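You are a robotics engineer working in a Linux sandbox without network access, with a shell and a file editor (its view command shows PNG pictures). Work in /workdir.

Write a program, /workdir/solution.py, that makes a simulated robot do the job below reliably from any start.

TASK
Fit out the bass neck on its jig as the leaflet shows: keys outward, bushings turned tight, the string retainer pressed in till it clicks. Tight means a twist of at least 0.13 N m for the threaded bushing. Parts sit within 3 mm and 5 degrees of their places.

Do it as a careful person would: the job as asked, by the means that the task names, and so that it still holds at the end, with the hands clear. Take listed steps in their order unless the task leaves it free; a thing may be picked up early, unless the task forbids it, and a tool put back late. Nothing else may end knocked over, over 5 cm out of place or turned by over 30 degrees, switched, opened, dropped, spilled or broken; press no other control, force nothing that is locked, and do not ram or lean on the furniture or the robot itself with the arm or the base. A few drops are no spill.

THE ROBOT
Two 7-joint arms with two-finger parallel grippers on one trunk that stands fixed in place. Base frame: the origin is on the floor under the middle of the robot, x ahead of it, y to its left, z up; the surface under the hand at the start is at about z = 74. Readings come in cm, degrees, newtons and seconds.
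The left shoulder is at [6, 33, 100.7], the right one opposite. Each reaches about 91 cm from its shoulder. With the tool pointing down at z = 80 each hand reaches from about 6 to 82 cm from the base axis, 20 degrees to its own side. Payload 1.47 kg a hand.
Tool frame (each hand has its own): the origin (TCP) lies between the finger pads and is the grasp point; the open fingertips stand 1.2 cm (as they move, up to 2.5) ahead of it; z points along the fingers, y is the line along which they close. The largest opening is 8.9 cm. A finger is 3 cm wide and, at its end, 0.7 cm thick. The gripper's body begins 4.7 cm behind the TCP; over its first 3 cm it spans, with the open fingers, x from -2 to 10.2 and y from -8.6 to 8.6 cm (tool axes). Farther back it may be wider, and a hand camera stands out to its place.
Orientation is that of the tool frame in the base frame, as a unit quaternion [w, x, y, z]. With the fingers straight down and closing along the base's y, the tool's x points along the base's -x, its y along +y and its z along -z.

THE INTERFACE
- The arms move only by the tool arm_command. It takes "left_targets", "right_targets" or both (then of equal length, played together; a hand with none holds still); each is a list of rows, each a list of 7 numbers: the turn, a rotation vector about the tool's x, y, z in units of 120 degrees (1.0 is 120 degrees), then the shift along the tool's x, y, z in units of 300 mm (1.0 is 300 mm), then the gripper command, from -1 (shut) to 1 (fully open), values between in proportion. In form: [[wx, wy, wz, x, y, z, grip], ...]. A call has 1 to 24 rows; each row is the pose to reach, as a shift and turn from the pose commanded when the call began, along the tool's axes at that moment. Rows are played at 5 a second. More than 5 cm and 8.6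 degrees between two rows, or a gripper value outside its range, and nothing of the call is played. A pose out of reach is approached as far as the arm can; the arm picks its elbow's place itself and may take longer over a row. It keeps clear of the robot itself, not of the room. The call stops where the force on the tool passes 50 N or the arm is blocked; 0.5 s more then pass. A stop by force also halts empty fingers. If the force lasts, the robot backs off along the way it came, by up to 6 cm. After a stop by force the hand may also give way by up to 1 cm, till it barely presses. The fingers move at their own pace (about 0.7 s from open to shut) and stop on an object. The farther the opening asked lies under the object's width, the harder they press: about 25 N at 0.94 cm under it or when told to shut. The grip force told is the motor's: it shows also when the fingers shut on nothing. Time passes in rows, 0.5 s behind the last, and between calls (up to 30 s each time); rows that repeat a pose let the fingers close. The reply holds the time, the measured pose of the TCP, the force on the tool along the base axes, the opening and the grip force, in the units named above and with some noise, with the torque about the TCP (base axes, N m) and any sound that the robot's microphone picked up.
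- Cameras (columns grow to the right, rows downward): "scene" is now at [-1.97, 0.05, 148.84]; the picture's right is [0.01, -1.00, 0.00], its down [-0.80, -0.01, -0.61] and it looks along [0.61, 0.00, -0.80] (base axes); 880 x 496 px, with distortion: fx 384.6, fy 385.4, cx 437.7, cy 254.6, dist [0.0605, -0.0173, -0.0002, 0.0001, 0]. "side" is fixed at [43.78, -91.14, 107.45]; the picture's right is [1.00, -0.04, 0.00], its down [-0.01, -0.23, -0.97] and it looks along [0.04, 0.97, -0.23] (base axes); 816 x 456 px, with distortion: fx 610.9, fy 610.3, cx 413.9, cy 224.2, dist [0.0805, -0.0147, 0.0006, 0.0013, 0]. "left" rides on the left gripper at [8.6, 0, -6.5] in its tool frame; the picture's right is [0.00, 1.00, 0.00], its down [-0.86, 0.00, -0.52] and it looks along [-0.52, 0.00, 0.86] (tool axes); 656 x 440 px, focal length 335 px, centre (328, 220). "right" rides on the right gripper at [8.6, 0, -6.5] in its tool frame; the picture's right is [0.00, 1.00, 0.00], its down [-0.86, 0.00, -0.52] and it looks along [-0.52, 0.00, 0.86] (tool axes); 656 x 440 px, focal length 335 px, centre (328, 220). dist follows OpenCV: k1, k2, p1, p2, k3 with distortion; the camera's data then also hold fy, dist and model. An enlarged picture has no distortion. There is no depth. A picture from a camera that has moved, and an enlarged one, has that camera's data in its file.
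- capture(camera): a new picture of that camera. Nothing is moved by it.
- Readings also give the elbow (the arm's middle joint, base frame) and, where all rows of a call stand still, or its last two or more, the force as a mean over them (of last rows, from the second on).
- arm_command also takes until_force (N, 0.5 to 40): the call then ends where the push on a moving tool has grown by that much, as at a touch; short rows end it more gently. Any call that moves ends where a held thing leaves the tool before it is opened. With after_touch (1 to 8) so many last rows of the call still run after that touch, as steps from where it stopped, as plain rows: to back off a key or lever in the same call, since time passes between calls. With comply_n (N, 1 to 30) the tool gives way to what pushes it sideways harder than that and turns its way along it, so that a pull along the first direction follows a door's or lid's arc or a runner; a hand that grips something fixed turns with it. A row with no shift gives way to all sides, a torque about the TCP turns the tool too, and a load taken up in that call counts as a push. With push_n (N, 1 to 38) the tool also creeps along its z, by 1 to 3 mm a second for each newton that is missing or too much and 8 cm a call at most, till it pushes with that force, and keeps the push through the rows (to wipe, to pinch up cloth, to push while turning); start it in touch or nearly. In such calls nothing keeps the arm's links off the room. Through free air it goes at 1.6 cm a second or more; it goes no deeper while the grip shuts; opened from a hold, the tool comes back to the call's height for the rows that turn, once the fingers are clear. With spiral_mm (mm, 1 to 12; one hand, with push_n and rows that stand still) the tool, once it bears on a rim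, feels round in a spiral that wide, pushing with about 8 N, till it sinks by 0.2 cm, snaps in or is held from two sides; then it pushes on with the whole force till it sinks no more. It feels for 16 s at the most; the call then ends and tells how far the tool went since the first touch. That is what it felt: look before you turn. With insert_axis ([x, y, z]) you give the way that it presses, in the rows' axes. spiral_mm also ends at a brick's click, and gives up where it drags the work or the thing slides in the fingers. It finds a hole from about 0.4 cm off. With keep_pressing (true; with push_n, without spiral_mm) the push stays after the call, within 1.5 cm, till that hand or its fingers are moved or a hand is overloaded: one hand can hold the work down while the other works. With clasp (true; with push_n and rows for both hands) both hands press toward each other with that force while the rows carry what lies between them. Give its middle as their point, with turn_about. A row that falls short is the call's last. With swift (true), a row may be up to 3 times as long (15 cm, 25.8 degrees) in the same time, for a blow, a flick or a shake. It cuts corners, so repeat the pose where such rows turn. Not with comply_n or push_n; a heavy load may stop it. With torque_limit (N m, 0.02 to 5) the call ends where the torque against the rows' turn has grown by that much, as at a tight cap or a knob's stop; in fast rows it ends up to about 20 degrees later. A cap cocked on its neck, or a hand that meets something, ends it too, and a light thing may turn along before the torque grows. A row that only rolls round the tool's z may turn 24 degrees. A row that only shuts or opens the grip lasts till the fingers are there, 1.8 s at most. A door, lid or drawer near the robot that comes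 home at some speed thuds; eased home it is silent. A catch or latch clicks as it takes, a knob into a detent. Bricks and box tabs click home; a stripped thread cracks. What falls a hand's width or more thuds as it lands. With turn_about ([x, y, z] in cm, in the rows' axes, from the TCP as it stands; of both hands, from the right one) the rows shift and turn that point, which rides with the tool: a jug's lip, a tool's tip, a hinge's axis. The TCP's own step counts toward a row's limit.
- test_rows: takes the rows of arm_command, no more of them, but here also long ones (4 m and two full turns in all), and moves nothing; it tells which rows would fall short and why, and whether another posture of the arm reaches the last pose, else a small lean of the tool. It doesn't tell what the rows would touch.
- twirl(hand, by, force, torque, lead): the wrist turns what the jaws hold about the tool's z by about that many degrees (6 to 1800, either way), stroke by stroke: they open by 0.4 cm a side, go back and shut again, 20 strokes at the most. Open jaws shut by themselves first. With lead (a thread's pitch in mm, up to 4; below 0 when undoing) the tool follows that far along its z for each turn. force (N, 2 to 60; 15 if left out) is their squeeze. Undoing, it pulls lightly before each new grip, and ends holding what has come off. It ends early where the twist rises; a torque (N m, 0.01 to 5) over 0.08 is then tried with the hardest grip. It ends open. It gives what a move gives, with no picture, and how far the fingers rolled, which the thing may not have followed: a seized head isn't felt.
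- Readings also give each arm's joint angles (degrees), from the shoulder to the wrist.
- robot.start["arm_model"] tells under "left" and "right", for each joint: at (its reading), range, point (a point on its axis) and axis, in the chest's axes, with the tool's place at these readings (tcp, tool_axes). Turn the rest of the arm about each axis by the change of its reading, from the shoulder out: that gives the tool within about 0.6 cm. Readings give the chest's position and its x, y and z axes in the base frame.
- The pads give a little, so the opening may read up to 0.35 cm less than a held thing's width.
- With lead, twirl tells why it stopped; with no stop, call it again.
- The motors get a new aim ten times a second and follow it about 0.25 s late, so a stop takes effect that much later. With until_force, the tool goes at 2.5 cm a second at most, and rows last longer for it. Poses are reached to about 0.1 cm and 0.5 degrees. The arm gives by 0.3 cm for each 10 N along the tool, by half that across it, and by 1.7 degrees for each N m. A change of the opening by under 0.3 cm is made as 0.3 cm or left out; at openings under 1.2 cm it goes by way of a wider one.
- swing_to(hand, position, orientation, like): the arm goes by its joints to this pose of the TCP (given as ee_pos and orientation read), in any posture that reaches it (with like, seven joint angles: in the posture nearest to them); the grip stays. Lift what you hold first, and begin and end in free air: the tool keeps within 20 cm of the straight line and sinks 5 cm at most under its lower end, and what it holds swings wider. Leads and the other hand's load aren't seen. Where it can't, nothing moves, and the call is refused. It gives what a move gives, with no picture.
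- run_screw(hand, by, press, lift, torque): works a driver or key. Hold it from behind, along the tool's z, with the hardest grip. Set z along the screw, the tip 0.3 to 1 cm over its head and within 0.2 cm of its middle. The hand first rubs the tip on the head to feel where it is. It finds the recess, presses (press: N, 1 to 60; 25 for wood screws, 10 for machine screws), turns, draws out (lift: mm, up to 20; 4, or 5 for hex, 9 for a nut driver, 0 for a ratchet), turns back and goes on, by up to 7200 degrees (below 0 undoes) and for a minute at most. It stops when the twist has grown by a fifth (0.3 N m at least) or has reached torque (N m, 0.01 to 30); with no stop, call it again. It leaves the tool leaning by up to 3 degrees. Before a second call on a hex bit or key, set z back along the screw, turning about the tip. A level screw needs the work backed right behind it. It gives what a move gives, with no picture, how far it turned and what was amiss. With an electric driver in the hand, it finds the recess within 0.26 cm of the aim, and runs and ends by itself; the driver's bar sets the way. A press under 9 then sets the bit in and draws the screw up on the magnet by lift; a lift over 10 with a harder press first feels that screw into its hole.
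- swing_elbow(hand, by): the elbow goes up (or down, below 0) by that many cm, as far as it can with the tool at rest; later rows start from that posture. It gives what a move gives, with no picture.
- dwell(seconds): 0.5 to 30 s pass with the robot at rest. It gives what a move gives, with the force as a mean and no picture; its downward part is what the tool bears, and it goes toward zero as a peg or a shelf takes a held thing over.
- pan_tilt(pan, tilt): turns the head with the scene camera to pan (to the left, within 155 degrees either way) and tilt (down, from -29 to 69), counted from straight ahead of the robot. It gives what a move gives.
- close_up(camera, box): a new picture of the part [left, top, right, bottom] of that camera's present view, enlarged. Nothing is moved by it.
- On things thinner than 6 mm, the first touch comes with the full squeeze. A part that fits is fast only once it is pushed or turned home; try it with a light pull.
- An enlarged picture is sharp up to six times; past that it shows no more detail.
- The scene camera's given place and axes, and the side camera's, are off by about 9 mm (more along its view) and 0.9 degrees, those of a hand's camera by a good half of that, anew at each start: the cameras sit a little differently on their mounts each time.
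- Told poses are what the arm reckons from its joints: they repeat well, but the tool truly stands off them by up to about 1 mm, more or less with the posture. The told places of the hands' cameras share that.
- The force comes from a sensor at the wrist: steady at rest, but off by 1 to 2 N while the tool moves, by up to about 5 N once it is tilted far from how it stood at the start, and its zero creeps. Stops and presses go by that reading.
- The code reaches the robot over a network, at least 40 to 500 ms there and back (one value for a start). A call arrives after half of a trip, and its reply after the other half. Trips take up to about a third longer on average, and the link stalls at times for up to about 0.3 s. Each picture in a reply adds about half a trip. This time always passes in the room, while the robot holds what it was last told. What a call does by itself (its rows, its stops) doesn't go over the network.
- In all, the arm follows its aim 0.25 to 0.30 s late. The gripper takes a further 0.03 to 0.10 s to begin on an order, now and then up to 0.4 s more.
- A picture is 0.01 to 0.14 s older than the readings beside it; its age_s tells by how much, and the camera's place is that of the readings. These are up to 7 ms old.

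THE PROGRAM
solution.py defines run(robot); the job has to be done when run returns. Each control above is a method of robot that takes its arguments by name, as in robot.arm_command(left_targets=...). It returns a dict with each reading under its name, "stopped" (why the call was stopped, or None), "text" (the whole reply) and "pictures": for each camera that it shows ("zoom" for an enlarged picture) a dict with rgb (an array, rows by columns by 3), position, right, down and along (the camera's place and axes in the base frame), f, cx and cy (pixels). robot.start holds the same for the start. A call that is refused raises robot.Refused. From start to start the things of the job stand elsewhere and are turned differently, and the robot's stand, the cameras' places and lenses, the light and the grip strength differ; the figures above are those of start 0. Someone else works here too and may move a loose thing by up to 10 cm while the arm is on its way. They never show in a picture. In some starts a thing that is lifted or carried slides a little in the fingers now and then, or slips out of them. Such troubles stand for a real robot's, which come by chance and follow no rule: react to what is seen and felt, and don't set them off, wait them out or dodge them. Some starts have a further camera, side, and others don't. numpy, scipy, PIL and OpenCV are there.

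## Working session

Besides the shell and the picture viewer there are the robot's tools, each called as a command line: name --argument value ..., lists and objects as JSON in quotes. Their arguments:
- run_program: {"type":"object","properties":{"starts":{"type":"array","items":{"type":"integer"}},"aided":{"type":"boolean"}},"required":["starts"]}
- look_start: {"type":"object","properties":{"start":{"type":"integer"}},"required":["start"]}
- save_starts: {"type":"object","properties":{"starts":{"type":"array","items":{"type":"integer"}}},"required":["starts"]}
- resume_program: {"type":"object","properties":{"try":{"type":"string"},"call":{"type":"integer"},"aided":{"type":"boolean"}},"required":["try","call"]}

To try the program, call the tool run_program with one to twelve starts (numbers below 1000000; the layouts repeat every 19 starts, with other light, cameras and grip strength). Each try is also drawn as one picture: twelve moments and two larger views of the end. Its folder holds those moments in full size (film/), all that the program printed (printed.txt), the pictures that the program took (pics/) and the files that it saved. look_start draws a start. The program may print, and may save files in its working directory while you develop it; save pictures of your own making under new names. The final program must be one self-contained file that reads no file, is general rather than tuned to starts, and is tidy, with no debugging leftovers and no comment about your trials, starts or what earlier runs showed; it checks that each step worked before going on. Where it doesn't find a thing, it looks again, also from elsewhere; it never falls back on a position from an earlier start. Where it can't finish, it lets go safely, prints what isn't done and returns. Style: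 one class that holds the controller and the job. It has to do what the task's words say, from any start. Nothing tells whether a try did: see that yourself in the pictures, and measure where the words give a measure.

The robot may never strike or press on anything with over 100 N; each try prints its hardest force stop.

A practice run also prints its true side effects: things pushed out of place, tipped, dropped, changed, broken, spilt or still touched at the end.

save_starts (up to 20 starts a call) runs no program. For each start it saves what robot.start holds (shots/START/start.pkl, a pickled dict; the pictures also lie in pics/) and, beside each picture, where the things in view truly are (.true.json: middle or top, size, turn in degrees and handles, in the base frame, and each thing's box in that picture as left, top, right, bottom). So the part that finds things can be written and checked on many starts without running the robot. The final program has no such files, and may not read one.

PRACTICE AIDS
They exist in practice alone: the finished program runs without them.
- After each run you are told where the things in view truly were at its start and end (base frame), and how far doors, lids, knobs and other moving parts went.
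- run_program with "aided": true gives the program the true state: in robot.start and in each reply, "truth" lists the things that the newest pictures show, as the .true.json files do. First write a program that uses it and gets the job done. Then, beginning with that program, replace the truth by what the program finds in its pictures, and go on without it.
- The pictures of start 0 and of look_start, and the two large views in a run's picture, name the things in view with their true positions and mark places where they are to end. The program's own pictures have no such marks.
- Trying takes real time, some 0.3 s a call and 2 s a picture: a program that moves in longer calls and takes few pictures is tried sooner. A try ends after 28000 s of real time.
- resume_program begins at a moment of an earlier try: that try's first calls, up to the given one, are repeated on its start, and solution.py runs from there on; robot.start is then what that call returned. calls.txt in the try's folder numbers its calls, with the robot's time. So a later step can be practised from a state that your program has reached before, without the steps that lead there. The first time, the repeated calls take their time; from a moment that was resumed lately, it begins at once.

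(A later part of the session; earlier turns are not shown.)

```bash
cd /workdir && cat src/g_job.py; cat dev/log.py dev/s1.py dev/x_drop.py; cat lg
```

```text
    # --------------------------------------------------------------------------- the job

    def fit_head(self, post):
        """Put a machine head into a pocket, its key pointing away from the jig's middle line."""
        jig = self.fitted["jig"]
        goal = jig.pose @ head_seat(*post)
        head = self.nearest("head", goal @ pose(y=-3))
        self.clear_away("head", [goal], head)
        self.fetch(head, [goal])
        self.carry("left", moved(goal, z=1.4))
        self.insert("left", goal, PLATE_TOP - POCKET_FLOOR, 0.3, base=jig)
        self.release("left").pose = goal
        return head

    def check_seated(self, *names):
        """Look at fitted things from two sides. One that is out of its seat counts as loose again."""
        things = [self.fitted[name] for name in names]
        point = np.mean([thing.pose[:3, 3] for thing in things], axis=0) + [0, 0, 1]
        span = LOOSE[things[0].kind].span + 6
        views = [self.look_at("left", point, yaw, 16, span) for yaw in (90, 200)]
        for name, thing in zip(names, things):
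            fit = refine(views, thing.kind, thing.pose, (0.3, 0.3, 0.3, 5, 5, 5), 0.3, self.screens(thing))
            if fit.support < 0.4 or norm(fit.pose[:3, 3] - thing.pose[:3, 3]) > 0.35 or tilt_of(fit.pose) > 5:
                self.fitted.pop(name).fixed = False
        if not all(name in self.fitted for name in names):
            raise RuntimeError(f"a {things[0].kind} is out of its seat")

    def fit_neck(self):
        """Lower the neck over the posts, with its heel in the cradle."""
        seat = pose(z=NECK_SEAT)
        goals = [self.jig["left"] @ seat]
        neck = self.nearest("neck", goals[0])
        self.inspect("left", neck)
        if off_table("neck", neck.pose) or tilt_of(neck.pose) > 2:
            self.move_into_the_open(neck, goals)
        elif not self.choose_grasp(HANDS, neck, ["fit", "move"]):
            self.drag_nearer(neck, goals)
        self.check_seated(*(f"head {number}" for number in range(1, 5)))
        hand, _ = self.fetch(neck, goals)
        goal = self.jig[hand] @ seat
        self.sight_held(hand)
        if abs(wrap(yaw_of(neck.pose) - yaw_of(goal))) > 25:
            pivot = apply(goal, [NECK_BALANCE, -5, 6.5])
            for frame in (neck.pose, goal):
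                self.held[hand].origin = []
                self.carry(hand, moved(frame, *pivot - apply(frame, [NECK_BALANCE, 0, 0])))
        self.carry(hand, moved(goal, z=6.5))
        self.insert(hand, goal, 4.2, 0.35)
        self.release(hand).pose = goals[0]
        self.rise(hand)
        if self.press(apply(neck.pose, [0, 0, HEADSTOCK_TOP]), 10) > 0.15:
            raise RuntimeError("the neck is not down on the machine heads")
        return neck

    def start_bushing(self, number):
        """Slide a bushing down a post, as far as its thread."""
        head = self.fitted[f"head {number}"]
        seat = head.pose @ pose(z=BODY_TOP + HEADSTOCK_TOP - BARREL)
        bushing = self.nearest("bushing", seat)
        _, goal = self.fetch(bushing, [seat @ pose(yaw=turn) for turn in range(0, 360, 60)])
        rim = POST_TOP - BODY_TOP - HEADSTOCK_TOP + BARREL
        self.carry("left", moved(goal, z=rim + 0.9))
        goal = self.insert("left", goal, rim, 1.0, 6, head, parallax=0.13)
        self.release("left").pose = at_height(goal, bushing.pose[2, 3])
        return bushing

    def tighten_bushing(self, number):
        """Turn a bushing till the twist rises, and see that it is down on the headstock."""
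        bushing = self.fitted[f"bushing {number}"]
        seat = at_height(bushing.pose, TABLE + NECK_SEAT + HEADSTOCK_TOP - BARREL)
        over = 1.03 + tip_ahead(1.7)
        if norm(self.aim["left"][:3, 3] - moved(bushing.pose, z=over)[:3, 3]) > 1:
            self.opening["left"] = 2.7
            self.travel("left", moved(downward(*bushing.pose[:3, 3], 150 + wrap(yaw_of(bushing.pose), 60)), z=over + 3))
        for _ in range(5):
            tool = downward(*seat[:2, 3], max(seat[2, 3], bushing.pose[2, 3]) + over, yaw_of(self.aim["left"]))
            self.move("left", tool, until_force=5)
            stop = self.call("twirl", hand="left", by=1800, force=15, torque=TWIST, lead=0.9)["stopped"]
            self.aim["left"], self.opening["left"] = self.tool("left"), self.width("left")
            starts = [pose(*moved(seat, z=z)[:3, 3], yaw_of(self.aim["left"]) + 30) for z in (0, 0.4)]
            fit = best_fit([self.look("left", seat[:3, 3], 6)], "bushing", starts, (0.05, 0.05, 0.5, 0, 0, 10), 0.3,
                           self.screens(bushing))
            if fit.support < 0.5:
                break
            bushing.pose = moved(fit.pose, *(seat - fit.pose)[:2, 3])
            if "twist" in str(stop) and fit.pose[2, 3] < seat[2, 3] + 0.2:
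                return bushing
            if stop:
                break
        raise RuntimeError("the bushing did not turn down tight")

    def fit_nut(self):
        """Put the nut into its slot and press it down."""
        neck = self.fitted["neck"]
        nut = self.nearest("nut", neck.pose)
        _, goal = self.fetch(nut, [neck.pose @ pose(NUT_SLOT, 0, SLOT_FLOOR, turn) for turn in (0, 180)])
        self.carry("left", moved(goal, z=1.6))
        goal = self.insert("left", goal, FRETBOARD_TOP - SLOT_FLOOR, 0.35, base=neck)
        self.release("left").pose = goal
        if abs(self.press(apply(goal, [0, 0, 1.2]), 10)) > 0.25:
            raise RuntimeError("the nut is not down in its slot")
        return nut

    def fit_retainer(self):
        """Start the retainer's pin in the small hole and press it till it clicks."""
        neck = self.fitted["neck"]
        retainer = self.nearest("retainer", neck.pose)
        _, goal = self.fetch(retainer, [neck.pose @ pose(RETAINER_HOLE, 0, HEADSTOCK_TOP + 0.7, turn) for turn in ROUND])
        self.carry("left", moved(goal, z=1.7))
        self.sounds.clear()
        goal = self.insert("left", goal, 0.9, 0.45, 10, neck)
        self.release("left", 0.6).pose = goal
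        for force in (30, 36, 40):
            height = self.press(apply(goal, [0, 0, 0.4]), force)
            if self.sounds and abs(height) < 0.3:
                return retainer
        raise RuntimeError("the retainer did not click")

    def steps(self):
        """The job's steps by name, in the leaflet's order. Each returns the thing that it has dealt with."""
        steps = {"jig": self.find_jig}
        for number, post in enumerate(POSTS, 1):
            steps[f"head {number}"] = partial(self.fit_head, post)
        steps["neck"] = self.fit_neck
        for number in range(1, 5):
            steps[f"bushing {number}"] = partial(self.start_bushing, number)
            steps[f"tightening {number}"] = partial(self.tighten_bushing, number)
        return {**steps, "nut": self.fit_nut, "retainer": self.fit_retainer}

    def work(self):
        """Do the first step that is not done; after trouble, let go, look round afresh and try again."""
        steps, troubles = self.steps(), Counter()
        while (left := [name for name in steps if name not in self.fitted]) and troubles[left[0]] < TRIES:
            try:
                self.fitted[left[0]] = steps[left[0]]()
                self.fitted[left[0]].fixed = True
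            except RuntimeError as trouble:
                print(f"{left[0]}: {trouble}")
                troubles[left[0]] += 1
                self.surveyed = False
                with suppress(RuntimeError):
                    self.let_go()
        for hand in HANDS:
            with suppress(RuntimeError):
                self.park(hand)
        print("Not done: " + ", ".join(left) if left else "The neck is fitted out.")


def run(robot):
    NeckFitter(robot).work()


# ---- dev hooks
import pickle, time, os, sys, traceback
np.set_printoptions(precision=2, suppress=True, linewidth=200)
DEV = SimpleNamespace(n=0, pic=0, f=None, truth={})
_call, _refine, _look = NeckFitter.call, refine, NeckFitter.look
def call(self, control, **a):
    DEV.f = self; DEV.n += 1
    r = _call(self, control, **a)
    for t in r.get('truth', []): DEV.truth[(t['name'], tuple(t['centre']))] = t
    if control in ('capture', 'close_up'): return r
    h = a.get('hand') or ('left' if 'left_targets' in a else 'right')
    T = self.tool(h)
    o = {k: v for k, v in a.items() if k not in ('left_targets', 'right_targets', 'hand', 'position', 'orientation', 'like')}
    import sys
    who = '<'.join(sys._getframe(i).f_code.co_name for i in (2, 3, 4) if sys._getframe(i - 1).f_code.co_name != 'run' and sys._getframe(i).f_code.co_name not in ('send','w')) if True else ''
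    print('#%d %.0fs %s %s %s n=%d' % (DEV.n, r['time'], who, control[:5], h[0], len(a.get(h + '_targets', []))), o or '', T[:3, 3], 'yaw %.1f tilt %.1f w %.2f' % (yaw_of(T), angle(T[:3, 2], [0, 0, -1]), r[h + '_width']), 'F', r[h + '_contact_force'],
          'q', np.round(r[h + '_joint angles']).astype(int).tolist(), 'M', r[h + '_wrist_torque'], (r['stopped'] or '').replace('the force on the tool changed by as much as was asked','TOUCH').split('; the commanded pose')[0])
    extra = [l for l in r['text'].split('\n') if not l.startswith(('time', 'left_', 'right_', 'chest', 'head pan', 'truth')) and len(l) < 500 and l.strip() and l.strip() != str(r['stopped']).strip()]
    ks = [k for k in r if not k.startswith(('left_', 'right_', 'left joints', 'right joints', 'stopped in', 'stops so far')) and k not in ('time', 'stopped', 'text', 'pictures', 'truth', 'chest position', 'chest axes', 'head pan, tilt')]
    if ks: print('    ', {k: r[k] for k in ks})
    return r
def look(self, hand, point=None, span=None):
    v = _look(self, hand, point, span); DEV.pic += 1; v.n = DEV.n
    d = dict(vars(v)); del d['soft']; pickle.dump(d, open('v%03d.pkl' % DEV.n, 'wb'))
    return v
def note(tag, who, views, kind, frame, fit, spread, reach, others, axes):
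    T = fit.pose
    d = between(frame, T) if axes is None else np.r_[(inv(axes) @ T)[:3, 3] - (inv(axes) @ frame)[:3, 3], axes[:3, :3].T @ frame[:3, :3] @ between(frame, T)[3:]]
    print('  ', tag, who, kind, [v.n for v in views], 'sup %.2f ev %.0f' % (fit.support, fit.evidence), T[:3, 3], 'yaw %.1f tilt %.0f' % (yaw_of(T), tilt_of(T)), 'd', d)
    pickle.dump(dict(who=who, kind=kind, frame=frame, T=T, spread=spread, reach=reach, others=others, axes=axes, views=[v.n for v in views]), open('f%03d_%s_%d.pkl' % (DEV.n, kind, len([f for f in os.listdir('.') if f.startswith('f%03d_' % DEV.n)])), 'wb'))
def refine(views, kind, frame, spread=ON_TABLE, reach=0.3, others=(), axes=None, sway=0.0):
    fit = _refine(views, kind, frame, spread, reach, others, axes, sway)
    who = sys._getframe(1).f_code.co_name
    if who not in ('<genexpr>', '<listcomp>'): note('fit', who, views, kind, frame, fit, spread, reach, others, axes)
    return fit
NeckFitter.call, NeckFitter.look = call, look
_best = best_fit
def best_fit(views, kind, starts, spread, reach, others=(), axes=None, sway=0.0):
    fit = _best(views, kind, starts, spread, reach, others, axes, sway)
    note('best', sys._getframe(1).f_code.co_name, views, kind, starts[0], fit, spread, reach, others, axes)
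    return fit
_take, _sight = NeckFitter.take, NeckFitter.sight_held
def take(self, thing, plan):
    def p():
        t = time.time(); g = plan(); T = thing.pose @ g.hold
        print('   plan', thing.kind, g.use, g.hand, 'w %.1f o %.1f' % (g.width, g.opening), 'lean %.0f roll %.0f' % (angle(T[:3, 2], [0, 0, -1]), np.degrees(np.arcsin(T[2, 1]))), 'to', g.goal[:3, 3], 'tilt %.0f' % tilt_of(g.goal), '%.1fs' % (time.time() - t)); return g
    return _take(self, thing, p)
def sight_held(self, hand):
    before = self.held[hand].pose; v = _sight(self, hand); after = self.held[hand].pose; d = after[:3, 3] - before[:3, 3]; r = before[:3, :3] @ between(before, after)[3:]
    if norm(d) > .2 or norm(r) > 2: print('   SLID', d, r)
    return v
NeckFitter.take, NeckFitter.sight_held = take, sight_held
def dump(f):
    pickle.dump(dict(mount=f.mount, jig=f.jig, things=f.things, held=f.held, opening=f.opening, fitted=f.fitted, surveyed=f.surveyed), open('state%03d.pkl' % DEV.n, 'wb'))
def wrapm(name):
    fn = getattr(NeckFitter, name, None)
    if fn is None: return
    def w(self, *a, **k):
        dump(self); print('==', name, a, 'call', DEV.n)
        out = fn(self, *a, **k)
        if name == 'survey': print('   things', [(t.kind, t.pose[:2, 3].round(1).tolist(), round(yaw_of(t.pose))) for t in self.things if not t.fixed])
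        if name == 'find_jig': print('   jig', [(J[:2, 3], round(float(yaw_of(J)), 2), between(CAMERA_MOUNT, self.mount[h])) for h, J in self.jig.items()])
        return out
    setattr(NeckFitter, name, w)
for _n in ('find_jig', 'survey', 'fit_head', 'fit_neck', 'start_bushing', 'tighten_bushing', 'fit_nut', 'fit_retainer'): wrapm(_n)
def wrapr(name):
    fn = getattr(NeckFitter, name)
    def w(self, *a, **k):
        out = fn(self, *a, **k); print('   ->', name, np.round(out, 3)); return out
    setattr(NeckFitter, name, w)
for _n in ('press', 'lower'): wrapr(_n)
_run = run
def run(robot):
    import sys, io
    real = sys.stdout; sys.stdout = open('log.txt', 'w', buffering=1); t = time.time()
    try: (globals().get('dev_run') or _run)(robot)
    except Exception: traceback.print_exc(file=sys.stdout)
    finally: sys.stdout.close(); sys.stdout = real
    L = open('log.txt').read().split('\n')
    print('real %.0fs' % (time.time() - t), '|'.join(l[:90] for l in L if l and not l.startswith(('#', '  ', '==', 'Traceb')))[-400:])
def restore(robot, path):
    f = NeckFitter(robot); s = pickle.load(open(path, 'rb')); vars(f).update(s); DEV.n = int(path[-7:-4]); return f
SEED = 0
def SCHEDULE(s):
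    if s in (3, 5, 9): return dict(neck=(1, (.55, 1)), bushing=(3, (.7, 1)))
    return dict(head=(2, (.4, .9)), neck=(1, (.5, .95)), bushing=(1, (.4, .9)))
SKIP = ('nut', 'retainer', 'tightening 1', 'tightening 2', 'tightening 3', 'tightening 4', 'bushing 4')
TRIES = 4
# practice only: open the fingers in mid carry to test the recovery
START = int(os.getcwd().split('start')[-1]) if 'start' in os.getcwd() else 0
RNG = np.random.default_rng(START + SEED)
PLAN = {k: [n, RNG.uniform(*r)] for k, (n, r) in SCHEDULE(START).items()}
_carry, _call2 = NeckFitter.carry, NeckFitter.call
DEV.drop = None
def carry(self, hand, goal):
    k = self.held[hand].thing.kind
    if k in PLAN and sys._getframe(1).f_code.co_name not in ('put_down',):
        PLAN[k][0] -= 1
        if PLAN[k][0] == 0: DEV.drop = PLAN[k][1]
    return _carry(self, hand, goal)
def call2(self, control, **a):
    if DEV.drop and control == 'arm_command':
        key = [k for k in a if k.endswith('_targets')][0]; h = key[:-8]; rows = a[key]
        k = min(len(rows) - 1, int(DEV.drop * len(rows))); DEV.drop = None
        g = 2 * (self.width(h) + 1.6) / WIDE_OPEN - 1
        rows = [r[:6] + [g if i >= k - 1 else r[6]] for i, r in enumerate(rows[:k + 1])]
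        _call2(self, control, **{key: rows})
        kind = self.held[h].thing.kind
        _call2(self, control, **{key: [[0, 0, 0, 0, 0, -0.1, g]] * 2})
        r = _call2(self, control, **{key: [[0, 0, 0, 0, 0, 0, -1]] * 2})
        self.aim[h] = self.tool(h)
        t = self.robot.capture(camera='scene').get('truth', [])
        print('   DROPPED', kind, 'at', self.tool(h)[:3, 3], [(x['name'][:6], x['centre'], x.get('yaw'), x.get('tilt')) for x in t if kind in x['name']])
        return dict(r, stopped='the held thing left the tool')
    return _call2(self, control, **a)
NeckFitter.carry, NeckFitter.call = carry, call2
_steps = NeckFitter.steps
NeckFitter.steps = lambda self: {k: v for k, v in _steps(self).items() if k not in SKIP}
#!/bin/sh
# lg RUN[:start] [from-pattern] : compact log
R=$(echo $1 | cut -d: -f1); S=$(echo $1: | cut -d: -f2); [ -z "$S" ] && S='*'
cat /workdir/runs/$(printf %03d $R)_start$S/log.txt | sed -n "/${2:-.}/,\$p" | grep -v "swing<travel\|swing<park\|<rise\|genexpr\|move<travel" | sed 's/ arm_c//; s/ q \[.*\] M \[[^]]*\]//; s/stopped in row \([0-9]*\) ([a-z]* hand): /r\1 /; s/until_force/uf/; s/  */ /g; s/-0\. /0 /g; s/ 0\. / 0 /g' | cut -c1-${3:-200}
```

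```bash
cd /workdir && ./lg 23:5 DROPPED 190 | head -90
```

```text
 DROPPED neck at [51.02 0.15 88.72] [('bass n', [49.6, 0.3, 77.0], 102.0, 4)]
neck: the neck is not properly in the fingers
#132 231s call2<grip l n=2 [51.02 0.15 88.72] yaw -84.2 tilt 15.0 w 1.00 F [0.6, -0.4, 0.5] 
== fit_neck () call 132
== survey () call 132
 best inspect neck [157, 159] sup 0.43 ev -30 [ 53.26 -17.63 78.3 ] yaw 102.2 tilt 0 d [-0.2 -0.01 0 0. 0 0.2 ]
 fit inspect neck [157, 159, 161] sup 0.37 ev -93 [ 53.27 -17.54 77.82] yaw 102.2 tilt 1 d [ 0.09 -0.03 -0.48 0.75 -0.93 -0.01]
 best fit_anyhow neck [157, 159, 161] sup 0.63 ev 102 [ 53.47 -17.35 77.16] yaw 102.1 tilt 4 d [ 0.19 -0.22 -1.14 0.9 4.05 0.15]
 best fit_anyhow neck [157, 159, 161] sup 0.88 ev 310 [ 53.44 -17.68 77.43] yaw 101.9 tilt 5 d [-0.93 0.11 0.25 -0.06 0.62 -0.22]
 best fit_anyhow neck [157, 159, 161] sup 0.88 ev 310 [ 53.4 -17.65 77.4 ] yaw 101.8 tilt 5 d [-0.56 0.03 -0.02 -0.39 -0.05 -0.16]
 things [('board', [43.2, -22.6], 90), ('bushing', [63.7, -24.2], 30), ('bushing', [58.2, -33.5], 30), ('bushing', [38.2, -31.6], 30), ('bushing', [38.3, -6.3], 0), ('nut', [40.1, 5.5], 30),
 best inspect neck [164, 166] sup 0.93 ev 299 [ 53.25 -17.57 77.4 ] yaw 101.5 tilt 5 d [ 0.11 0.14 0.01 0.02 0 -0.26]
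 fit inspect neck [164, 166, 168] sup 0.88 ev 360 [ 53.31 -17.51 77.39] yaw 101.6 tilt 4 d [ 0.05 -0.08 -0.01 -0.6 -0.14 0.02]
 best fit_anyhow neck [164, 166, 168] sup 0.56 ev 52 [ 53.22 -17.33 77.19] yaw 101.6 tilt 4 d [ 0.49 0.05 -1.11 -2.1 3.93 -0.51]
 best fit_anyhow neck [164, 166, 168] sup 0.88 ev 359 [ 53.31 -17.51 77.39] yaw 101.6 tilt 4 d [-0.81 -0.06 0.18 1.96 0.56 0.17]
 best fit_anyhow neck [164, 166, 168] sup 0.88 ev 357 [ 53.31 -17.51 77.39] yaw 101.6 tilt 4 d [-0.6 0 0. 0.01 0 0. ]
 plan neck move left w 4.8 o 6.8 lean 11 roll -0 to [69.69 16.11 74. ] tilt 0 0.5s
 best inspect neck [170, 172] sup 0.91 ev 285 [ 53.25 -17.57 77.39] yaw 101.6 tilt 4 d [-0.05 0.08 0 0 0. -0.03]
 fit inspect neck [170, 172, 174] sup 0.88 ev 353 [ 53.3 -17.56 77.43] yaw 101.6 tilt 4 d [-0.01 -0.06 0.04 -0.03 -0.01 0.05]
 best fit_anyhow neck [170, 172, 174] sup 0.63 ev 121 [ 53.4 -17.17 77.28] yaw 102.1 tilt 4 d [ 0.6 -0.11 -1.02 -0.48 4.06 0.07]
 best fit_anyhow neck [170, 172, 174] sup 0.88 ev 353 [ 53.31 -17.56 77.43] yaw 101.6 tilt 4 d [-0.97 0.17 0.13 0.32 0.42 -0.46]
 best fit_anyhow neck [170, 172, 174] sup 0.87 ev 352 [ 53.31 -17.56 77.42] yaw 101.6 tilt 4 d [-0.6 0 0 0.01 -0.01 0 ]
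 plan neck move left w 4.8 o 6.8 lean 11 roll -0 to [69.69 16.11 74. ] tilt 0 1.5s
#176 378s call2<move l n=3 [49.96 -0.98 82.8 ] yaw 101.6 tilt 10.4 w 6.80 F [0.5, 0.0, 0.5] 
 fit take neck [177] sup 0.97 ev 212 [ 53.28 -17.55 77.43] yaw 101.8 tilt 4 d [ 0.01 0.02 0 -0.02 0 0.19]
#178 381s call2<move l n=2 {'uf': 5} [49.89 -1.02 78.84] yaw 102.1 tilt 10.5 w 6.80 F [0.1, 0.1, 0.3] 
#179 382s call2<grip l n=2 [49.87 -1.03 78.85] yaw 102.1 tilt 10.5 w 4.80 F [0.0, 0.1, 0.7] 
#180 383s call2<move l n=3 [49.85 -1.04 80.03] yaw 102.0 tilt 10.8 w 4.80 F [0.2, 0.3, -3.5] 
#181 389s call2<move l n=24 [68.06 -0.65 81.8 ] yaw -103.5 tilt 14.7 w 4.80 F [0.3, 0.1, -3.5] 
#182 391s call2<move l n=4 [69.69 -0.69 78.6 ] yaw -90.3 tilt 14.8 w 4.80 F [0.3, -0.1, -3.2] 
#183 392s call2<move l n=2 [69.67 -0.64 78.29] yaw -90.3 tilt 14.8 w 4.80 F [0.5, 0.0, -3.0] 
#184 394s call2<move l n=9 {'uf': 4} [69.75 -0.59 76.8 ] yaw -90.2 tilt 14.9 w 4.80 F [0.9, 0.1, -1.7] r9 TOUCH
 -> lower 0.073
#185 396s call2<grip l n=2 [69.74 -0.59 76.79] yaw -90.2 tilt 14.9 w 5.84 F [0.6, 0.1, 0.3] 
#186 397s call2<move l n=4 [69.8 -0.65 88.06] yaw -90.2 tilt 14.9 w 5.84 F [0.3, -0.1, 0.2] 
 fit check_seated head [188, 190] sup 0.39 ev -23 [53.93 18.74 75.35] yaw -91.3 tilt 5 d [-0.12 0.24 0.15 4.8 2.07 -1.16]
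 fit check_seated head [188, 190] sup 0.83 ev 70 [58.75 18.61 75.19] yaw 90.0 tilt 0 d [-0.01 -0.05 -0.01 0.1 0.07 0.09]
 fit check_seated head [188, 190] sup 0.86 ev 75 [53.74 13.58 75.21] yaw -89.9 tilt 0 d [ 0.04 0.05 0.01 -0.06 0.12 0.14]
 fit check_seated head [188, 190] sup 0.82 ev 69 [58.7 13.61 75.19] yaw 89.7 tilt 0 d [0 -0.01 -0.01 0.12 0.04 -0.19]
neck: a head is out of its seat
== fit_head ((-2.5, -2.5),) call 190
== survey () call 190
 best inspect head [214, 216] sup 0.42 ev -13 [53.89 18.12 74. ] yaw -100.9 tilt 0 d [ 0.5 0.19 -1.2 0 0. -10.85]
 fit inspect head [214, 216, 218] sup 0.38 ev -28 [53.84 18.12 74. ] yaw -100.8 tilt 0 d [ 0.01 -0.04 0 0. 0 0.12]
 best fit_anyhow head [214, 216, 218] sup 0.45 ev -11 [53.97 18.19 74.37] yaw -98.8 tilt 2 d [-0.01 0.08 0.37 1.25 -1.36 1.22]
 best fit_anyhow head [214, 216, 218] sup 0.45 ev -14 [53.8 18.17 74.48] yaw -98.8 tilt 8 d [-0.55 -0.16 0.11 4.57 -3.55 -0.26]
 best inspect head [220, 222] sup 0.34 ev -21 [64.25 13.52 75.19] yaw -88.2 tilt 90 d [ 1.58 0.81 1.71 118.2 117.69 14.74]
 fit inspect head [220, 222, 224] sup 0.27 ev -46 [64.24 13.56 75.19] yaw -88.1 tilt 90 d [-0.05 0 -0.01 0 -0.1 0 ]
 best fit_anyhow head [220, 222, 224] sup 0.27 ev -50 [65.62 14.41 76.33] yaw -111.0 tilt 93 d [ 1.59 -5.56 3.55 -2.77 -71.09 -164.67]
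 best fit_anyhow head [220, 222, 224] sup 0.28 ev -47 [66.12 14.4 75.83] yaw -27.0 tilt 90 d [-0.61 0.53 -0.47 3.1 -0.31 -1.69]
 best inspect head [226, 228] sup 0.19 ev -41 [74.25 13.33 74. ] yaw -69.7 tilt 0 d [ -1.93 -7.01 5.38 -28.72 -160.39 -58.38]
 fit inspect head [226, 228, 230] sup 0.17 ev -64 [74.24 13.33 74. ] yaw -75.3 tilt 0 d [0 -0.01 0 0. 0 -5.57]
 best fit_anyhow head [226, 228, 230] sup 0.47 ev -4 [74.22 18.37 74.41] yaw 5.8 tilt 82 d [ 2.8 -6.8 5.01 103.59 106.63 -47.64]
 best fit_anyhow head [226, 228, 230] sup 0.70 ev 10 [73.93 18.35 72.52] yaw 5.4 tilt 80 d [-2.5 -0.15 0.03 -0.45 2.24 0.21]
 best fit_anyhow head [226, 228, 230] sup 0.78 ev 12 [73.65 18.97 71.22] yaw 4.9 tilt 77 d [-1.97 0.54 -0.02 -0.6 3.45 0.64]
 best fit_anyhow head [226, 228, 230] sup 0.78 ev 13 [73.51 18.99 70.6 ] yaw 5.2 tilt 77 d [-1.23 -0.02 -0.01 0.07 -0.05 1.09]
 things [('neck', [69.7, 16.1], -90), ('board', [43.2, -22.6], 90), ('bushing', [63.7, -24.2], 20), ('bushing', [58.2, -33.5], 30), ('bushing', [38.3, -6.3], 0), ('bushing', [38.2, -31.7], 4
head 1: neither hand can get at the head
== fit_head ((-2.5, -2.5),) call 230
== survey () call 230
#254 627s call2<move l n=2 [69.5 19.08 85.12] yaw 180.0 tilt 31.3 w 5.84 F [0.0, -0.5, 0.1] 
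#256 628s call2<move l n=2 [69.46 19.06 88.06] yaw -179.9 tilt 31.5 w 5.84 F [0.2, -0.1, 0.1] 
#258 633s call2<move l n=2 [73.53 15.89 84.08] yaw 89.9 tilt 0.1 w 5.84 F [0.6, 0.3, 0.3] 
 best inspect head [255, 259] sup 0.00 ev -0 [73.51 18.99 70.6 ] yaw 5.2 tilt 77 d [ 0 0. 0 0. 0 -0.]
#260 636s call2<move l n=2 [73.51 15.89 88.01] yaw 89.9 tilt 0.1 w 5.84 F [0.5, 0.2, -0.3] 
#262 640s call2<move l n=2 [75.02 21.63 84.08] yaw -120.3 tilt 0.1 w 5.84 F [0.7, 0.0, 0.3] 
 fit inspect head [255, 259, 263] sup 0.32 ev -7 [73.39 19.03 70.6 ] yaw 5.0 tilt 77 d [-0.03 0.05 0.11 -0.17 -0.01 -0.04]
 best fit_anyhow head [255, 259, 263] sup 0.14 ev -37 [70.9 21.35 73.85] yaw 4.9 tilt 3 d [ 1.89 -4.2 2.31 -99.89 -110.42 -36.53]
 best fit_anyhow head [255, 259, 263] sup 0.11 ev -35 [70.69 21.38 73.4 ] yaw -3.0 tilt 3 d [-0.81 0.03 -0.45 0.59 1.88 -7.9 ]
#264 650s call2<move l n=2 [75. 21.65 87.92] yaw -120.3 tilt 0.2 w 5.84 F [0.4, 0.0, -0.2] 
 best inspect head [266, 268] sup 0.16 ev -44 [74.22 13.5 74. ] yaw -61.4 tilt 0 d [ -1.76 -7.03 5.36 -39.63 -155.66 -56.65]
 fit inspect head [266, 268, 270] sup 0.17 ev -64 [74.22 13.46 74. ] yaw -60.2 tilt 0 d [ 0.04 -0.02 0 0. 0 1.2 ]
 best fit_anyhow head [266, 268, 270] sup 0.44 ev -8 [74.21 18.17 74.05] yaw 6.7 tilt 85 d [ -3.1 -3.89 7.94 -35.64 50.26 86.36]
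 best fit_anyhow head [266, 268, 270] sup 0.69 ev 14 [74.01 18.25 73.09] yaw 8.1 tilt 76 d [-1.55 0.23 0.1 0.77 9.21 3.61]
 best fit_anyhow head [266, 268, 270] sup 0.74 ev 10 [73.76 18. 71.86] yaw 9.6 tilt 76 d [-1.89 0.01 -0.04 -0.02 0.05 5.73]
 best fit_anyhow head [266, 268, 270] sup 0.80 ev 11 [73.59 17.81 71.15] yaw 8.0 tilt 75 d [-1.35 0.05 0.01 0.16 0.46 -6.81]
 best fit_anyhow head [266, 268, 270] sup 0.94 ev 15 [73.63 17.52 70.79] yaw 6.4 tilt 76 d [-0.99 -0.23 -0.11 -7.48 2.09 21. ]
 best inspect head [272, 274] sup 0.27 ev -36 [64.04 18.58 75.49] yaw 3.3 tilt 90 d [ 0.14 -0.49 1.55 1.35 -163.74 9.6 ]
 fit inspect head [272, 274, 276] sup 0.22 ev -62 [64.09 18.59 75.49] yaw 3.2 tilt 90 d [ 0 0.02 0.06 0.08 0 0 ]
 best fit_anyhow head [272, 274, 276] sup 0.21 ev -47 [66.39 18.59 78.63] yaw -90.9 tilt 154 d [-0.03 0.2 -0.23 14.24 2.46 1.13]
 best fit_anyhow head [272, 274, 276] sup 0.24 ev -39 [66.39 18.6 78.6 ] yaw -89.5 tilt 155 d [-0.6 -0.02 0.02 0.3 -1.44 -1.29]
 best fit_anyhow head [272, 274, 276] sup 0.22 ev -42 [66.39 18.59 78.62] yaw -89.3 tilt 155 d [-0.6 0.01 -0.01 0.02 -0.15 -0.11]
 best inspect head [278, 280] sup 0.36 ev -24 [82.72 17.13 75.19] yaw -87.4 tilt 90 d [ -5.28 -0.76 -0.66 120.65 -122.94 -25.25]
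 fit inspect head [278, 280, 282] sup 0.35 ev -38 [82.74 17.01 75.19] yaw -86.2 tilt 90 d [ 0.13 0 0.01 0 -1.2 0 ]
 best fit_anyhow head [278, 280, 282] sup 0.48 ev -5 [83.07 16.84 77.46] yaw 77.7 tilt 99 d [ 1.22 -1.93 5.12 -0.45 -62.67 -166.68]
 best fit_anyhow head [278, 280, 282] sup 0.53 ev 6 [83.14 16.11 76.94] yaw 86.3 tilt 96 d [ 0.14 0.48 0.16 2.48 -0.34 -1.48]
 best fit_anyhow head [278, 280, 282] sup 0.53 ev 6 [83.14 16.1 76.8 ] yaw 79.5 tilt 96 d [-0.59 0.14 0.02 0.06 0.23 0.75]
 best inspect head [284, 286] sup 0.17 ev -34 [66.94 18.77 74. ] yaw -92.0 tilt 0 d [ -2.13 0.7 -0.95 -90.85 73.58 -68.46]
 fit inspect head [284, 286, 288] sup 0.15 ev -60 [66.93 18.81 74. ] yaw -92.2 tilt 0 d [-0.03 0 0 0. 0 -0.19]
 best fit_anyhow head [284, 286, 288] sup 0.27 ev -42 [63.26 17.36 78.7 ] yaw 90.4 tilt 145 d [-0.74 -2.14 3.33 5.19 -1.7 -0.4 ]
```

```bash
cd /workdir && cat dev/ov.py; cat dev/fake.py; cat dev/t_b.py
```

```text
# ov.py rundir out cols w item...   item = fit file prefix (f045_head_0) or view (v045)
from data import *
R=sys.argv[1]; R=R if '/' in R else glob.glob('/workdir/runs/%03d_start%s'%(int(R.split(':')[0]),R.split(':')[1] if ':' in R else '*'))[0]
ims=[]
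for it in sys.argv[4:]:
    for f in sorted(glob.glob(R+'/'+it+'*.pkl')):
        d=pickle.load(open(f,'rb'))
        if it[0]=='v': im=d['rgb'].copy()
        else:
            v=mk(pickle.load(open(R+'/v%03d.pkl'%d['views'][-1],'rb'))); im=draw(v,d['kind'],d['T'],others=d['others'])
        cv2.putText(im,f.split('/')[-1][:-4],(4,16),0,.55,(255,255,0)); ims.append(im)
tile(ims,'/tmp/a.png',int(sys.argv[2]),int(sys.argv[3]))
from data import *
def fitter(n=7, jig=(71.3,16)):
    r=SimpleNamespace(start=pickle.load(open('/workdir/shots/%d/start.pkl'%n,'rb')))
    f=NeckFitter(r); J=pose(*jig,TABLE,-90); f.jig={'left':J,'right':J}
    f.things=[SimpleNamespace(kind='jig',pose=J,fixed=True)]
    return f
def add_heads(f):
    f.things+=[SimpleNamespace(kind='head',pose=f.jig['left']@head_seat(*p),fixed=True) for p in POSTS]
from fake import *
f=fitter(9); s=pickle.load(open('../runs/022_start9/state402.pkl','rb')); vars(f).update(s)
b=[t for t in f.things if t.kind=='bushing' and tilt_of(t.pose)>40][0]; O=f.obstacles(b)
print(b.pose, off_table('bushing',b.pose))
R=[]
for g in GRASPS['bushing']:
    T=b.pose@g.hold
    if slant(T)<np.inf:
        R.append((clearance(T,g.opening,O,TABLE),clearance(T,g.opening,O,TABLE-1),slant(T),g.width,g.opening,g.cost,yaw_of(T),apply(T,box_corners(hand_boxes(g.opening)))[:,2].min()))
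R=np.array(R); print(len(R)); print(R[np.argsort(-R[:,0]+R[:,2]/20)][:8])
goals=[f.jig['left']@pose(2.5,-2.5,3.2,a) for a in range(0,360,60)]
for group in f.free_places(b):
    places=[p for p in group if f.direct_grasp(b,goals,p)]
    print(round(tilt_of(group[0])),group[0][:2,3],len(places), places and f.choose_grasp(HANDS,b,['fit','give','move'],places) is not None)
```

```bash
cd /workdir/dev && python3 ov.py 23:5 3 520 v188 v190 v214 v216 v218 f218_head_2
```

```text
(no output)
```

View /tmp/a.png

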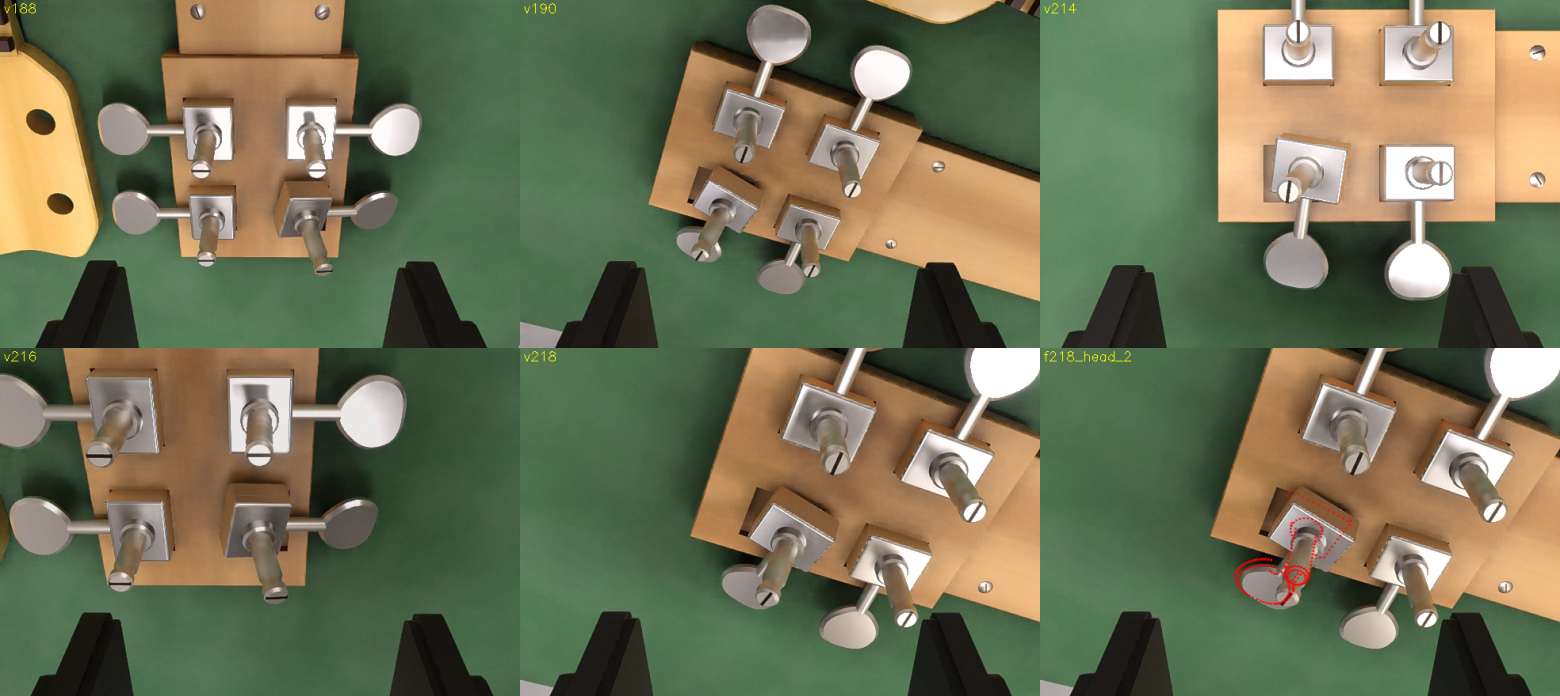

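```bash
cd /workdir && ./lg 23:16 DROPPED 170 | grep -v "fit_anyhow" | head -50
```

```text
 DROPPED head at [54.65 11.49 88.63] [('machin', [48.4, 30.3, 76.4], -43.0, 0), ('machin', [51.7, 13.5, 77.6], -90.0, 0), ('machin', [41.2, -4.8, 76.4], -12.0, 0), ('mach
head 2: the head is not properly in the fingers
#67 128s call2<grip l n=2 [54.66 11.49 88.63] yaw 175.9 tilt 0.3 w 1.00 F [0.1, 0.2, -0.2] 
== fit_head ((-2.5, 2.5),) call 67
== survey () call 67
 best inspect bushing [92, 94] sup 0.94 ev 12 [ 47.65 -13.12 74. ] yaw 45.1 tilt 0 d [ 0.07 -0.07 0 0. 0 -4.87]
 best inspect bushing [96, 98] sup 0.96 ev 27 [ 43.29 -12.52 74. ] yaw -3.9 tilt 0 d [ 0.1 -0.02 0 0. 0 -3.94]
 things [('neck', [72.5, 15.3], -93), ('board', [43.3, -27.3], 90), ('head', [41.6, -2.8], -10), ('head', [47.4, -13.1], -100), ('head', [49.8, 31.9], -45), ('bushing', [
 plan head fit left w 0.9 o 2.3 lean 0 roll 0 to [58.79 13.51 75.2 ] tilt 0 0.2s
 best inspect head [101, 103] sup 0.78 ev 61 [49.82 31.89 74. ] yaw -42.9 tilt 0 d [-0.01 0.02 0 0 0. 2.06]
 plan head fit left w 0.9 o 2.3 lean 0 roll 0 to [58.79 13.51 75.2 ] tilt 0 0.2s
#105 239s call2<move l n=3 [49.85 31.85 82.9 ] yaw 47.1 tilt 0.1 w 2.27 F [0.1, 0.5, 0.1] 
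 fit take head [106] sup 0.86 ev 38 [49.84 31.82 74. ] yaw -42.9 tilt 0 d [ 0.07 -0.03 0 0. 0 -0.01]
#107 241s call2<move l n=3 {'uf': 5} [49.84 31.74 78.87] yaw 47.1 tilt 0.1 w 2.27 F [0.0, 0.2, 0.2] 
#108 242s call2<grip l n=2 [49.84 31.75 78.88] yaw 47.1 tilt 0.0 w 0.88 F [-0.2, 0.3, 0.2] 
#109 244s call2<move l n=3 [49.8 31.72 80.07] yaw 47.1 tilt 0.1 w 0.88 F [0.1, 0.3, -0.8] 
#110 249s call2<move l n=23 [58.78 13.48 81.5 ] yaw 179.9 tilt 0.4 w 0.88 F [-0.1, 0.4, -0.6] 
 fit sight_held head [111] sup 0.86 ev 26 [58.77 13.46 76.61] yaw 89.3 tilt 0 d [-0.02 0 0 0 0 0.57]
 best sight_held head [111] sup 0.90 ev 29 [58.75 13.45 76.54] yaw 89.4 tilt 0 d [-0.04 0.01 0.07 -0.07 0.1 0.49]
 fit insert jig [111] sup 0.95 ev 69 [56.3 10.98 74. ] yaw -89.8 tilt 0 d [0.02 0 0. 0 0. 0.05]
#112 250s call2<move l n=2 [58.75 13.51 80.99] yaw -179.4 tilt 0.4 w 0.88 F [0.0, 0.4, -0.6] 
#113 252s call2<move l n=6 {'uf': 4} [58.83 13.47 80.07] yaw -179.4 tilt 0.4 w 0.88 F [0.3, 0.3, 0.2] r6 TOUCH
 -> lower -0.022
#114 254s call2<grip l n=2 [58.83 13.47 80.07] yaw -179.4 tilt 0.4 w 1.92 F [0.1, 0.4, 0.4] 
== fit_head ((2.5, -2.5),) call 114
 plan head fit left w 0.9 o 2.3 lean 0 roll 0 to [53.8 8.5 75.2] tilt 0 0.4s
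#115 255s call2<move l n=3 [58.8 13.51 88.06] yaw -179.4 tilt 0.4 w 1.89 F [0.2, 0.0, 0.3] 
 best inspect head [117, 119] sup 0.88 ev 80 [41.66 -2.67 74. ] yaw -11.8 tilt 0 d [ 0.08 0.1 0 0. 0 -1.83]
 plan head fit left w 0.9 o 2.3 lean 0 roll 0 to [53.8 8.5 75.2] tilt 0 0.3s
#121 265s call2<move l n=3 [41.7 -2.64 82.94] yaw 93.5 tilt 0.2 w 2.27 F [0.1, 0.4, 0.2] 
 fit take head [122] sup 0.87 ev 42 [41.66 -2.82 74. ] yaw -11.8 tilt 0 d [ 0.04 -0.14 0 0. 0 0.05]
#123 268s call2<move l n=3 {'uf': 5} [41.67 -2.75 78.93] yaw 93.4 tilt 0.2 w 2.27 F [0.1, 0.4, 0.4] 
#124 269s call2<grip l n=2 [41.67 -2.74 78.92] yaw 93.5 tilt 0.2 w 0.88 F [0.1, 0.4, 0.3] 
#125 270s call2<move l n=3 [41.74 -2.86 80.12] yaw 93.4 tilt 0.2 w 0.88 F [0.0, 0.4, -0.5] 
#126 274s call2<move l n=15 [53.82 8.53 81.53] yaw 15.4 tilt 0.1 w 0.88 F [0.0, 0.3, -0.6] 
 fit sight_held head [127] sup 0.89 ev 30 [53.76 8.51 76.64] yaw -90.1 tilt 0 d [ 0.06 -0.02 0 0 0 0.49]
 best sight_held head [127] sup 0.90 ev 30 [53.78 8.51 76.59] yaw -90.1 tilt 0 d [ 0.04 -0.02 0.05 0.2 0.15 0.52]
 fit insert jig [127] sup 0.85 ev 47 [56.27 10.98 74. ] yaw -89.8 tilt 0 d [ 0.02 -0.02 0 0. 0 0.1 ]
#128 275s call2<move l n=2 [53.82 8.51 80.88] yaw 15.4 tilt 0.1 w 0.88 F [0.1, 0.3, -0.3] 
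#129 277s call2<move l n=6 {'uf': 4} [53.92 8.49 80.16] yaw 15.4 tilt 0.1 w 0.88 F [0.0, 0.4, 0.9] r6 TOUCH
 -> lower 0.068
#130 278s call2<grip l n=2 [53.92 8.49 80.16] yaw 15.4 tilt 0.1 w 1.89 F [0.0, 0.4, 0.4] 
== fit_head ((2.5, 2.5),) call 130
 plan head fit left w 0.9 o 2.3 lean 0 roll 0 to [58.8 8.51 75.2 ] tilt 0 0.2s
#131 280s call2<move l n=3 [53.97 8.5 88. ] yaw 15.4 tilt 0.1 w 1.89 F [0.0, 0.3, 0.3] 
 best inspect head [133, 135] sup 0.14 ev -47 [ 46.04 -14.85 78.32] yaw 135.4 tilt 140 d [ 1.94 -1.07 4.32 126.38 66.3 24.13]
 fit inspect head [133, 135, 137] sup 0.15 ev -62 [ 46.09 -14.8 78.32] yaw 132.6 tilt 140 d [0 -0.05 -0.04 0 -1.79 2.14]
head 4: the head is not where it was seen
== fit_head ((2.5, 2.5),) call 137
== survey () call 137
```

```bash
cd /workdir && ./lg 23:13 DROPPED 170 | grep -v "fit_anyhow" | head -70
```

```text
 DROPPED head at [62.61 31.15 85.01] [('machin', [67.1, 35.8, 75.1], -109.0, 108), ('machin', [56.7, 28.5, 77.6], -90.0, 0), ('machin', [54.1, 3.8, 76.4], -88.0, 0), ('ma
head 2: the head is not properly in the fingers
#83 155s call2<grip l n=2 [62.61 31.15 85.01] yaw -170.6 tilt 0.3 w 1.00 F [-0.1, 0.0, -0.3] 
#84 156s call2<move l n=2 [62.51 31.14 88. ] yaw -170.6 tilt 0.3 w 1.00 F [0.0, 0.1, -0.3] 
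== fit_head ((-2.5, 2.5),) call 84
== survey () call 84
 best inspect head [108, 110] sup 0.79 ev 51 [64.29 34.1 75.79] yaw 71.6 tilt 106 d [ 0.03 -0.1 -0.1 -1.49 0 -0.43]
 things [('neck', [75.2, 44.2], -93), ('board', [48.1, -12.6], 90), ('head', [56.1, 3.7], -90), ('head', [72.2, -6.3], 175), ('bushing', [53.9, -15.7], 40), ('bushing', [
 plan head move left w 0.9 o 2.3 lean 46 roll 0 to [46.25 22.02 75.49] tilt 90 1.4s
 best inspect head [112, 114] sup 0.78 ev 50 [64.28 34.05 75.79] yaw 71.5 tilt 106 d [ 0.01 -0.01 -0.05 0.05 0 0.02]
 plan head move left w 0.9 o 2.3 lean 46 roll 0 to [46.25 22.02 75.49] tilt 90 1.4s
#116 255s call2<move l n=3 [65.67 38.08 81.29] yaw 71.7 tilt 46.2 w 2.27 F [0.2, 0.5, -0.4] 
 fit take head [117] sup 0.68 ev 15 [64.29 34.19 75.79] yaw 71.4 tilt 106 d [-0.04 0.03 0.13 0.13 0 0.04]
#118 258s call2<move l n=2 {'uf': 5} [65.72 38.24 77.51] yaw 71.8 tilt 46.2 w 2.41 F [0.1, 0.6, -0.4] r2 TOUCH
head 2: the fingers met something over the head
#119 260s call2<move l n=4 [65.78 38.29 88.13] yaw 71.9 tilt 46.1 w 2.27 F [0.3, 0.4, -0.1] 
== fit_head ((-2.5, 2.5),) call 119
== survey () call 119
 best inspect head [143, 145] sup 0.77 ev 45 [64.13 33.76 75.49] yaw 70.4 tilt 90 d [ 0.41 0.02 -0.36 0.96 -16. 0.13]
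 things [('neck', [75.2, 44.1], -93), ('board', [48.2, -12.6], 90), ('head', [56.2, 3.7], -90), ('head', [72.2, -6.3], 175), ('bushing', [53.9, -15.7], 40), ('bushing', [
 plan head move left w 0.9 o 2.3 lean 45 roll 0 to [46.25 22.02 74. ] tilt 0 2.1s
 best inspect head [147, 149] sup 0.76 ev 48 [64.13 33.79 75.49] yaw 70.5 tilt 90 d [ 0 0. 0.03 -0.07 0 0. ]
 plan head move left w 0.9 o 2.3 lean 45 roll 0 to [46.25 22.02 74. ] tilt 0 1.1s
#151 361s call2<move l n=3 [65.73 38.34 81.2 ] yaw 70.0 tilt 45.4 w 2.27 F [0.4, 0.8, -0.1] 
 fit take head [152] sup 0.76 ev 24 [64.14 33.9 75.49] yaw 70.4 tilt 90 d [ 0 0.03 0.11 0.09 0 0 ]
#153 364s call2<move l n=2 {'uf': 5} [65.72 38.46 77.19] yaw 70.3 tilt 45.4 w 2.27 F [0.4, 0.6, -0.2] 
#154 366s call2<grip l n=2 [65.73 38.46 77.2 ] yaw 70.3 tilt 45.4 w 0.88 F [0.4, 0.8, -0.2] 
#155 367s call2<move l n=3 [65.72 38.48 78.45] yaw 70.1 tilt 45.4 w 0.00 F [0.3, 0.6, -0.1] r3 the held thing left the tool
head 2: the head is not properly in the fingers
#156 369s call2<grip l n=2 [65.72 38.48 78.44] yaw 70.3 tilt 45.4 w 1.00 F [0.3, 0.6, -0.1] 
#157 370s call2<move l n=4 [65.75 38.5 88.03] yaw 70.2 tilt 45.3 w 1.00 F [0.4, 0.7, -0.3] 
== fit_head ((-2.5, 2.5),) call 157
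== survey () call 157
 best inspect head [181, 183] sup 0.80 ev 52 [64.34 34.81 75.79] yaw 69.4 tilt 106 d [ 0.93 0.05 0.98 0.74 15.63 0.03]
 things [('neck', [75.1, 44.2], -93), ('board', [48.2, -12.6], 90), ('head', [56.2, 3.7], -90), ('head', [72.2, -6.3], 175), ('bushing', [53.9, -15.7], 40), ('bushing', [
head 2: neither hand can get at the head
Not done: head 2, head 3, head 4, neck, bushing 1, bushing 2, bushing 3
```

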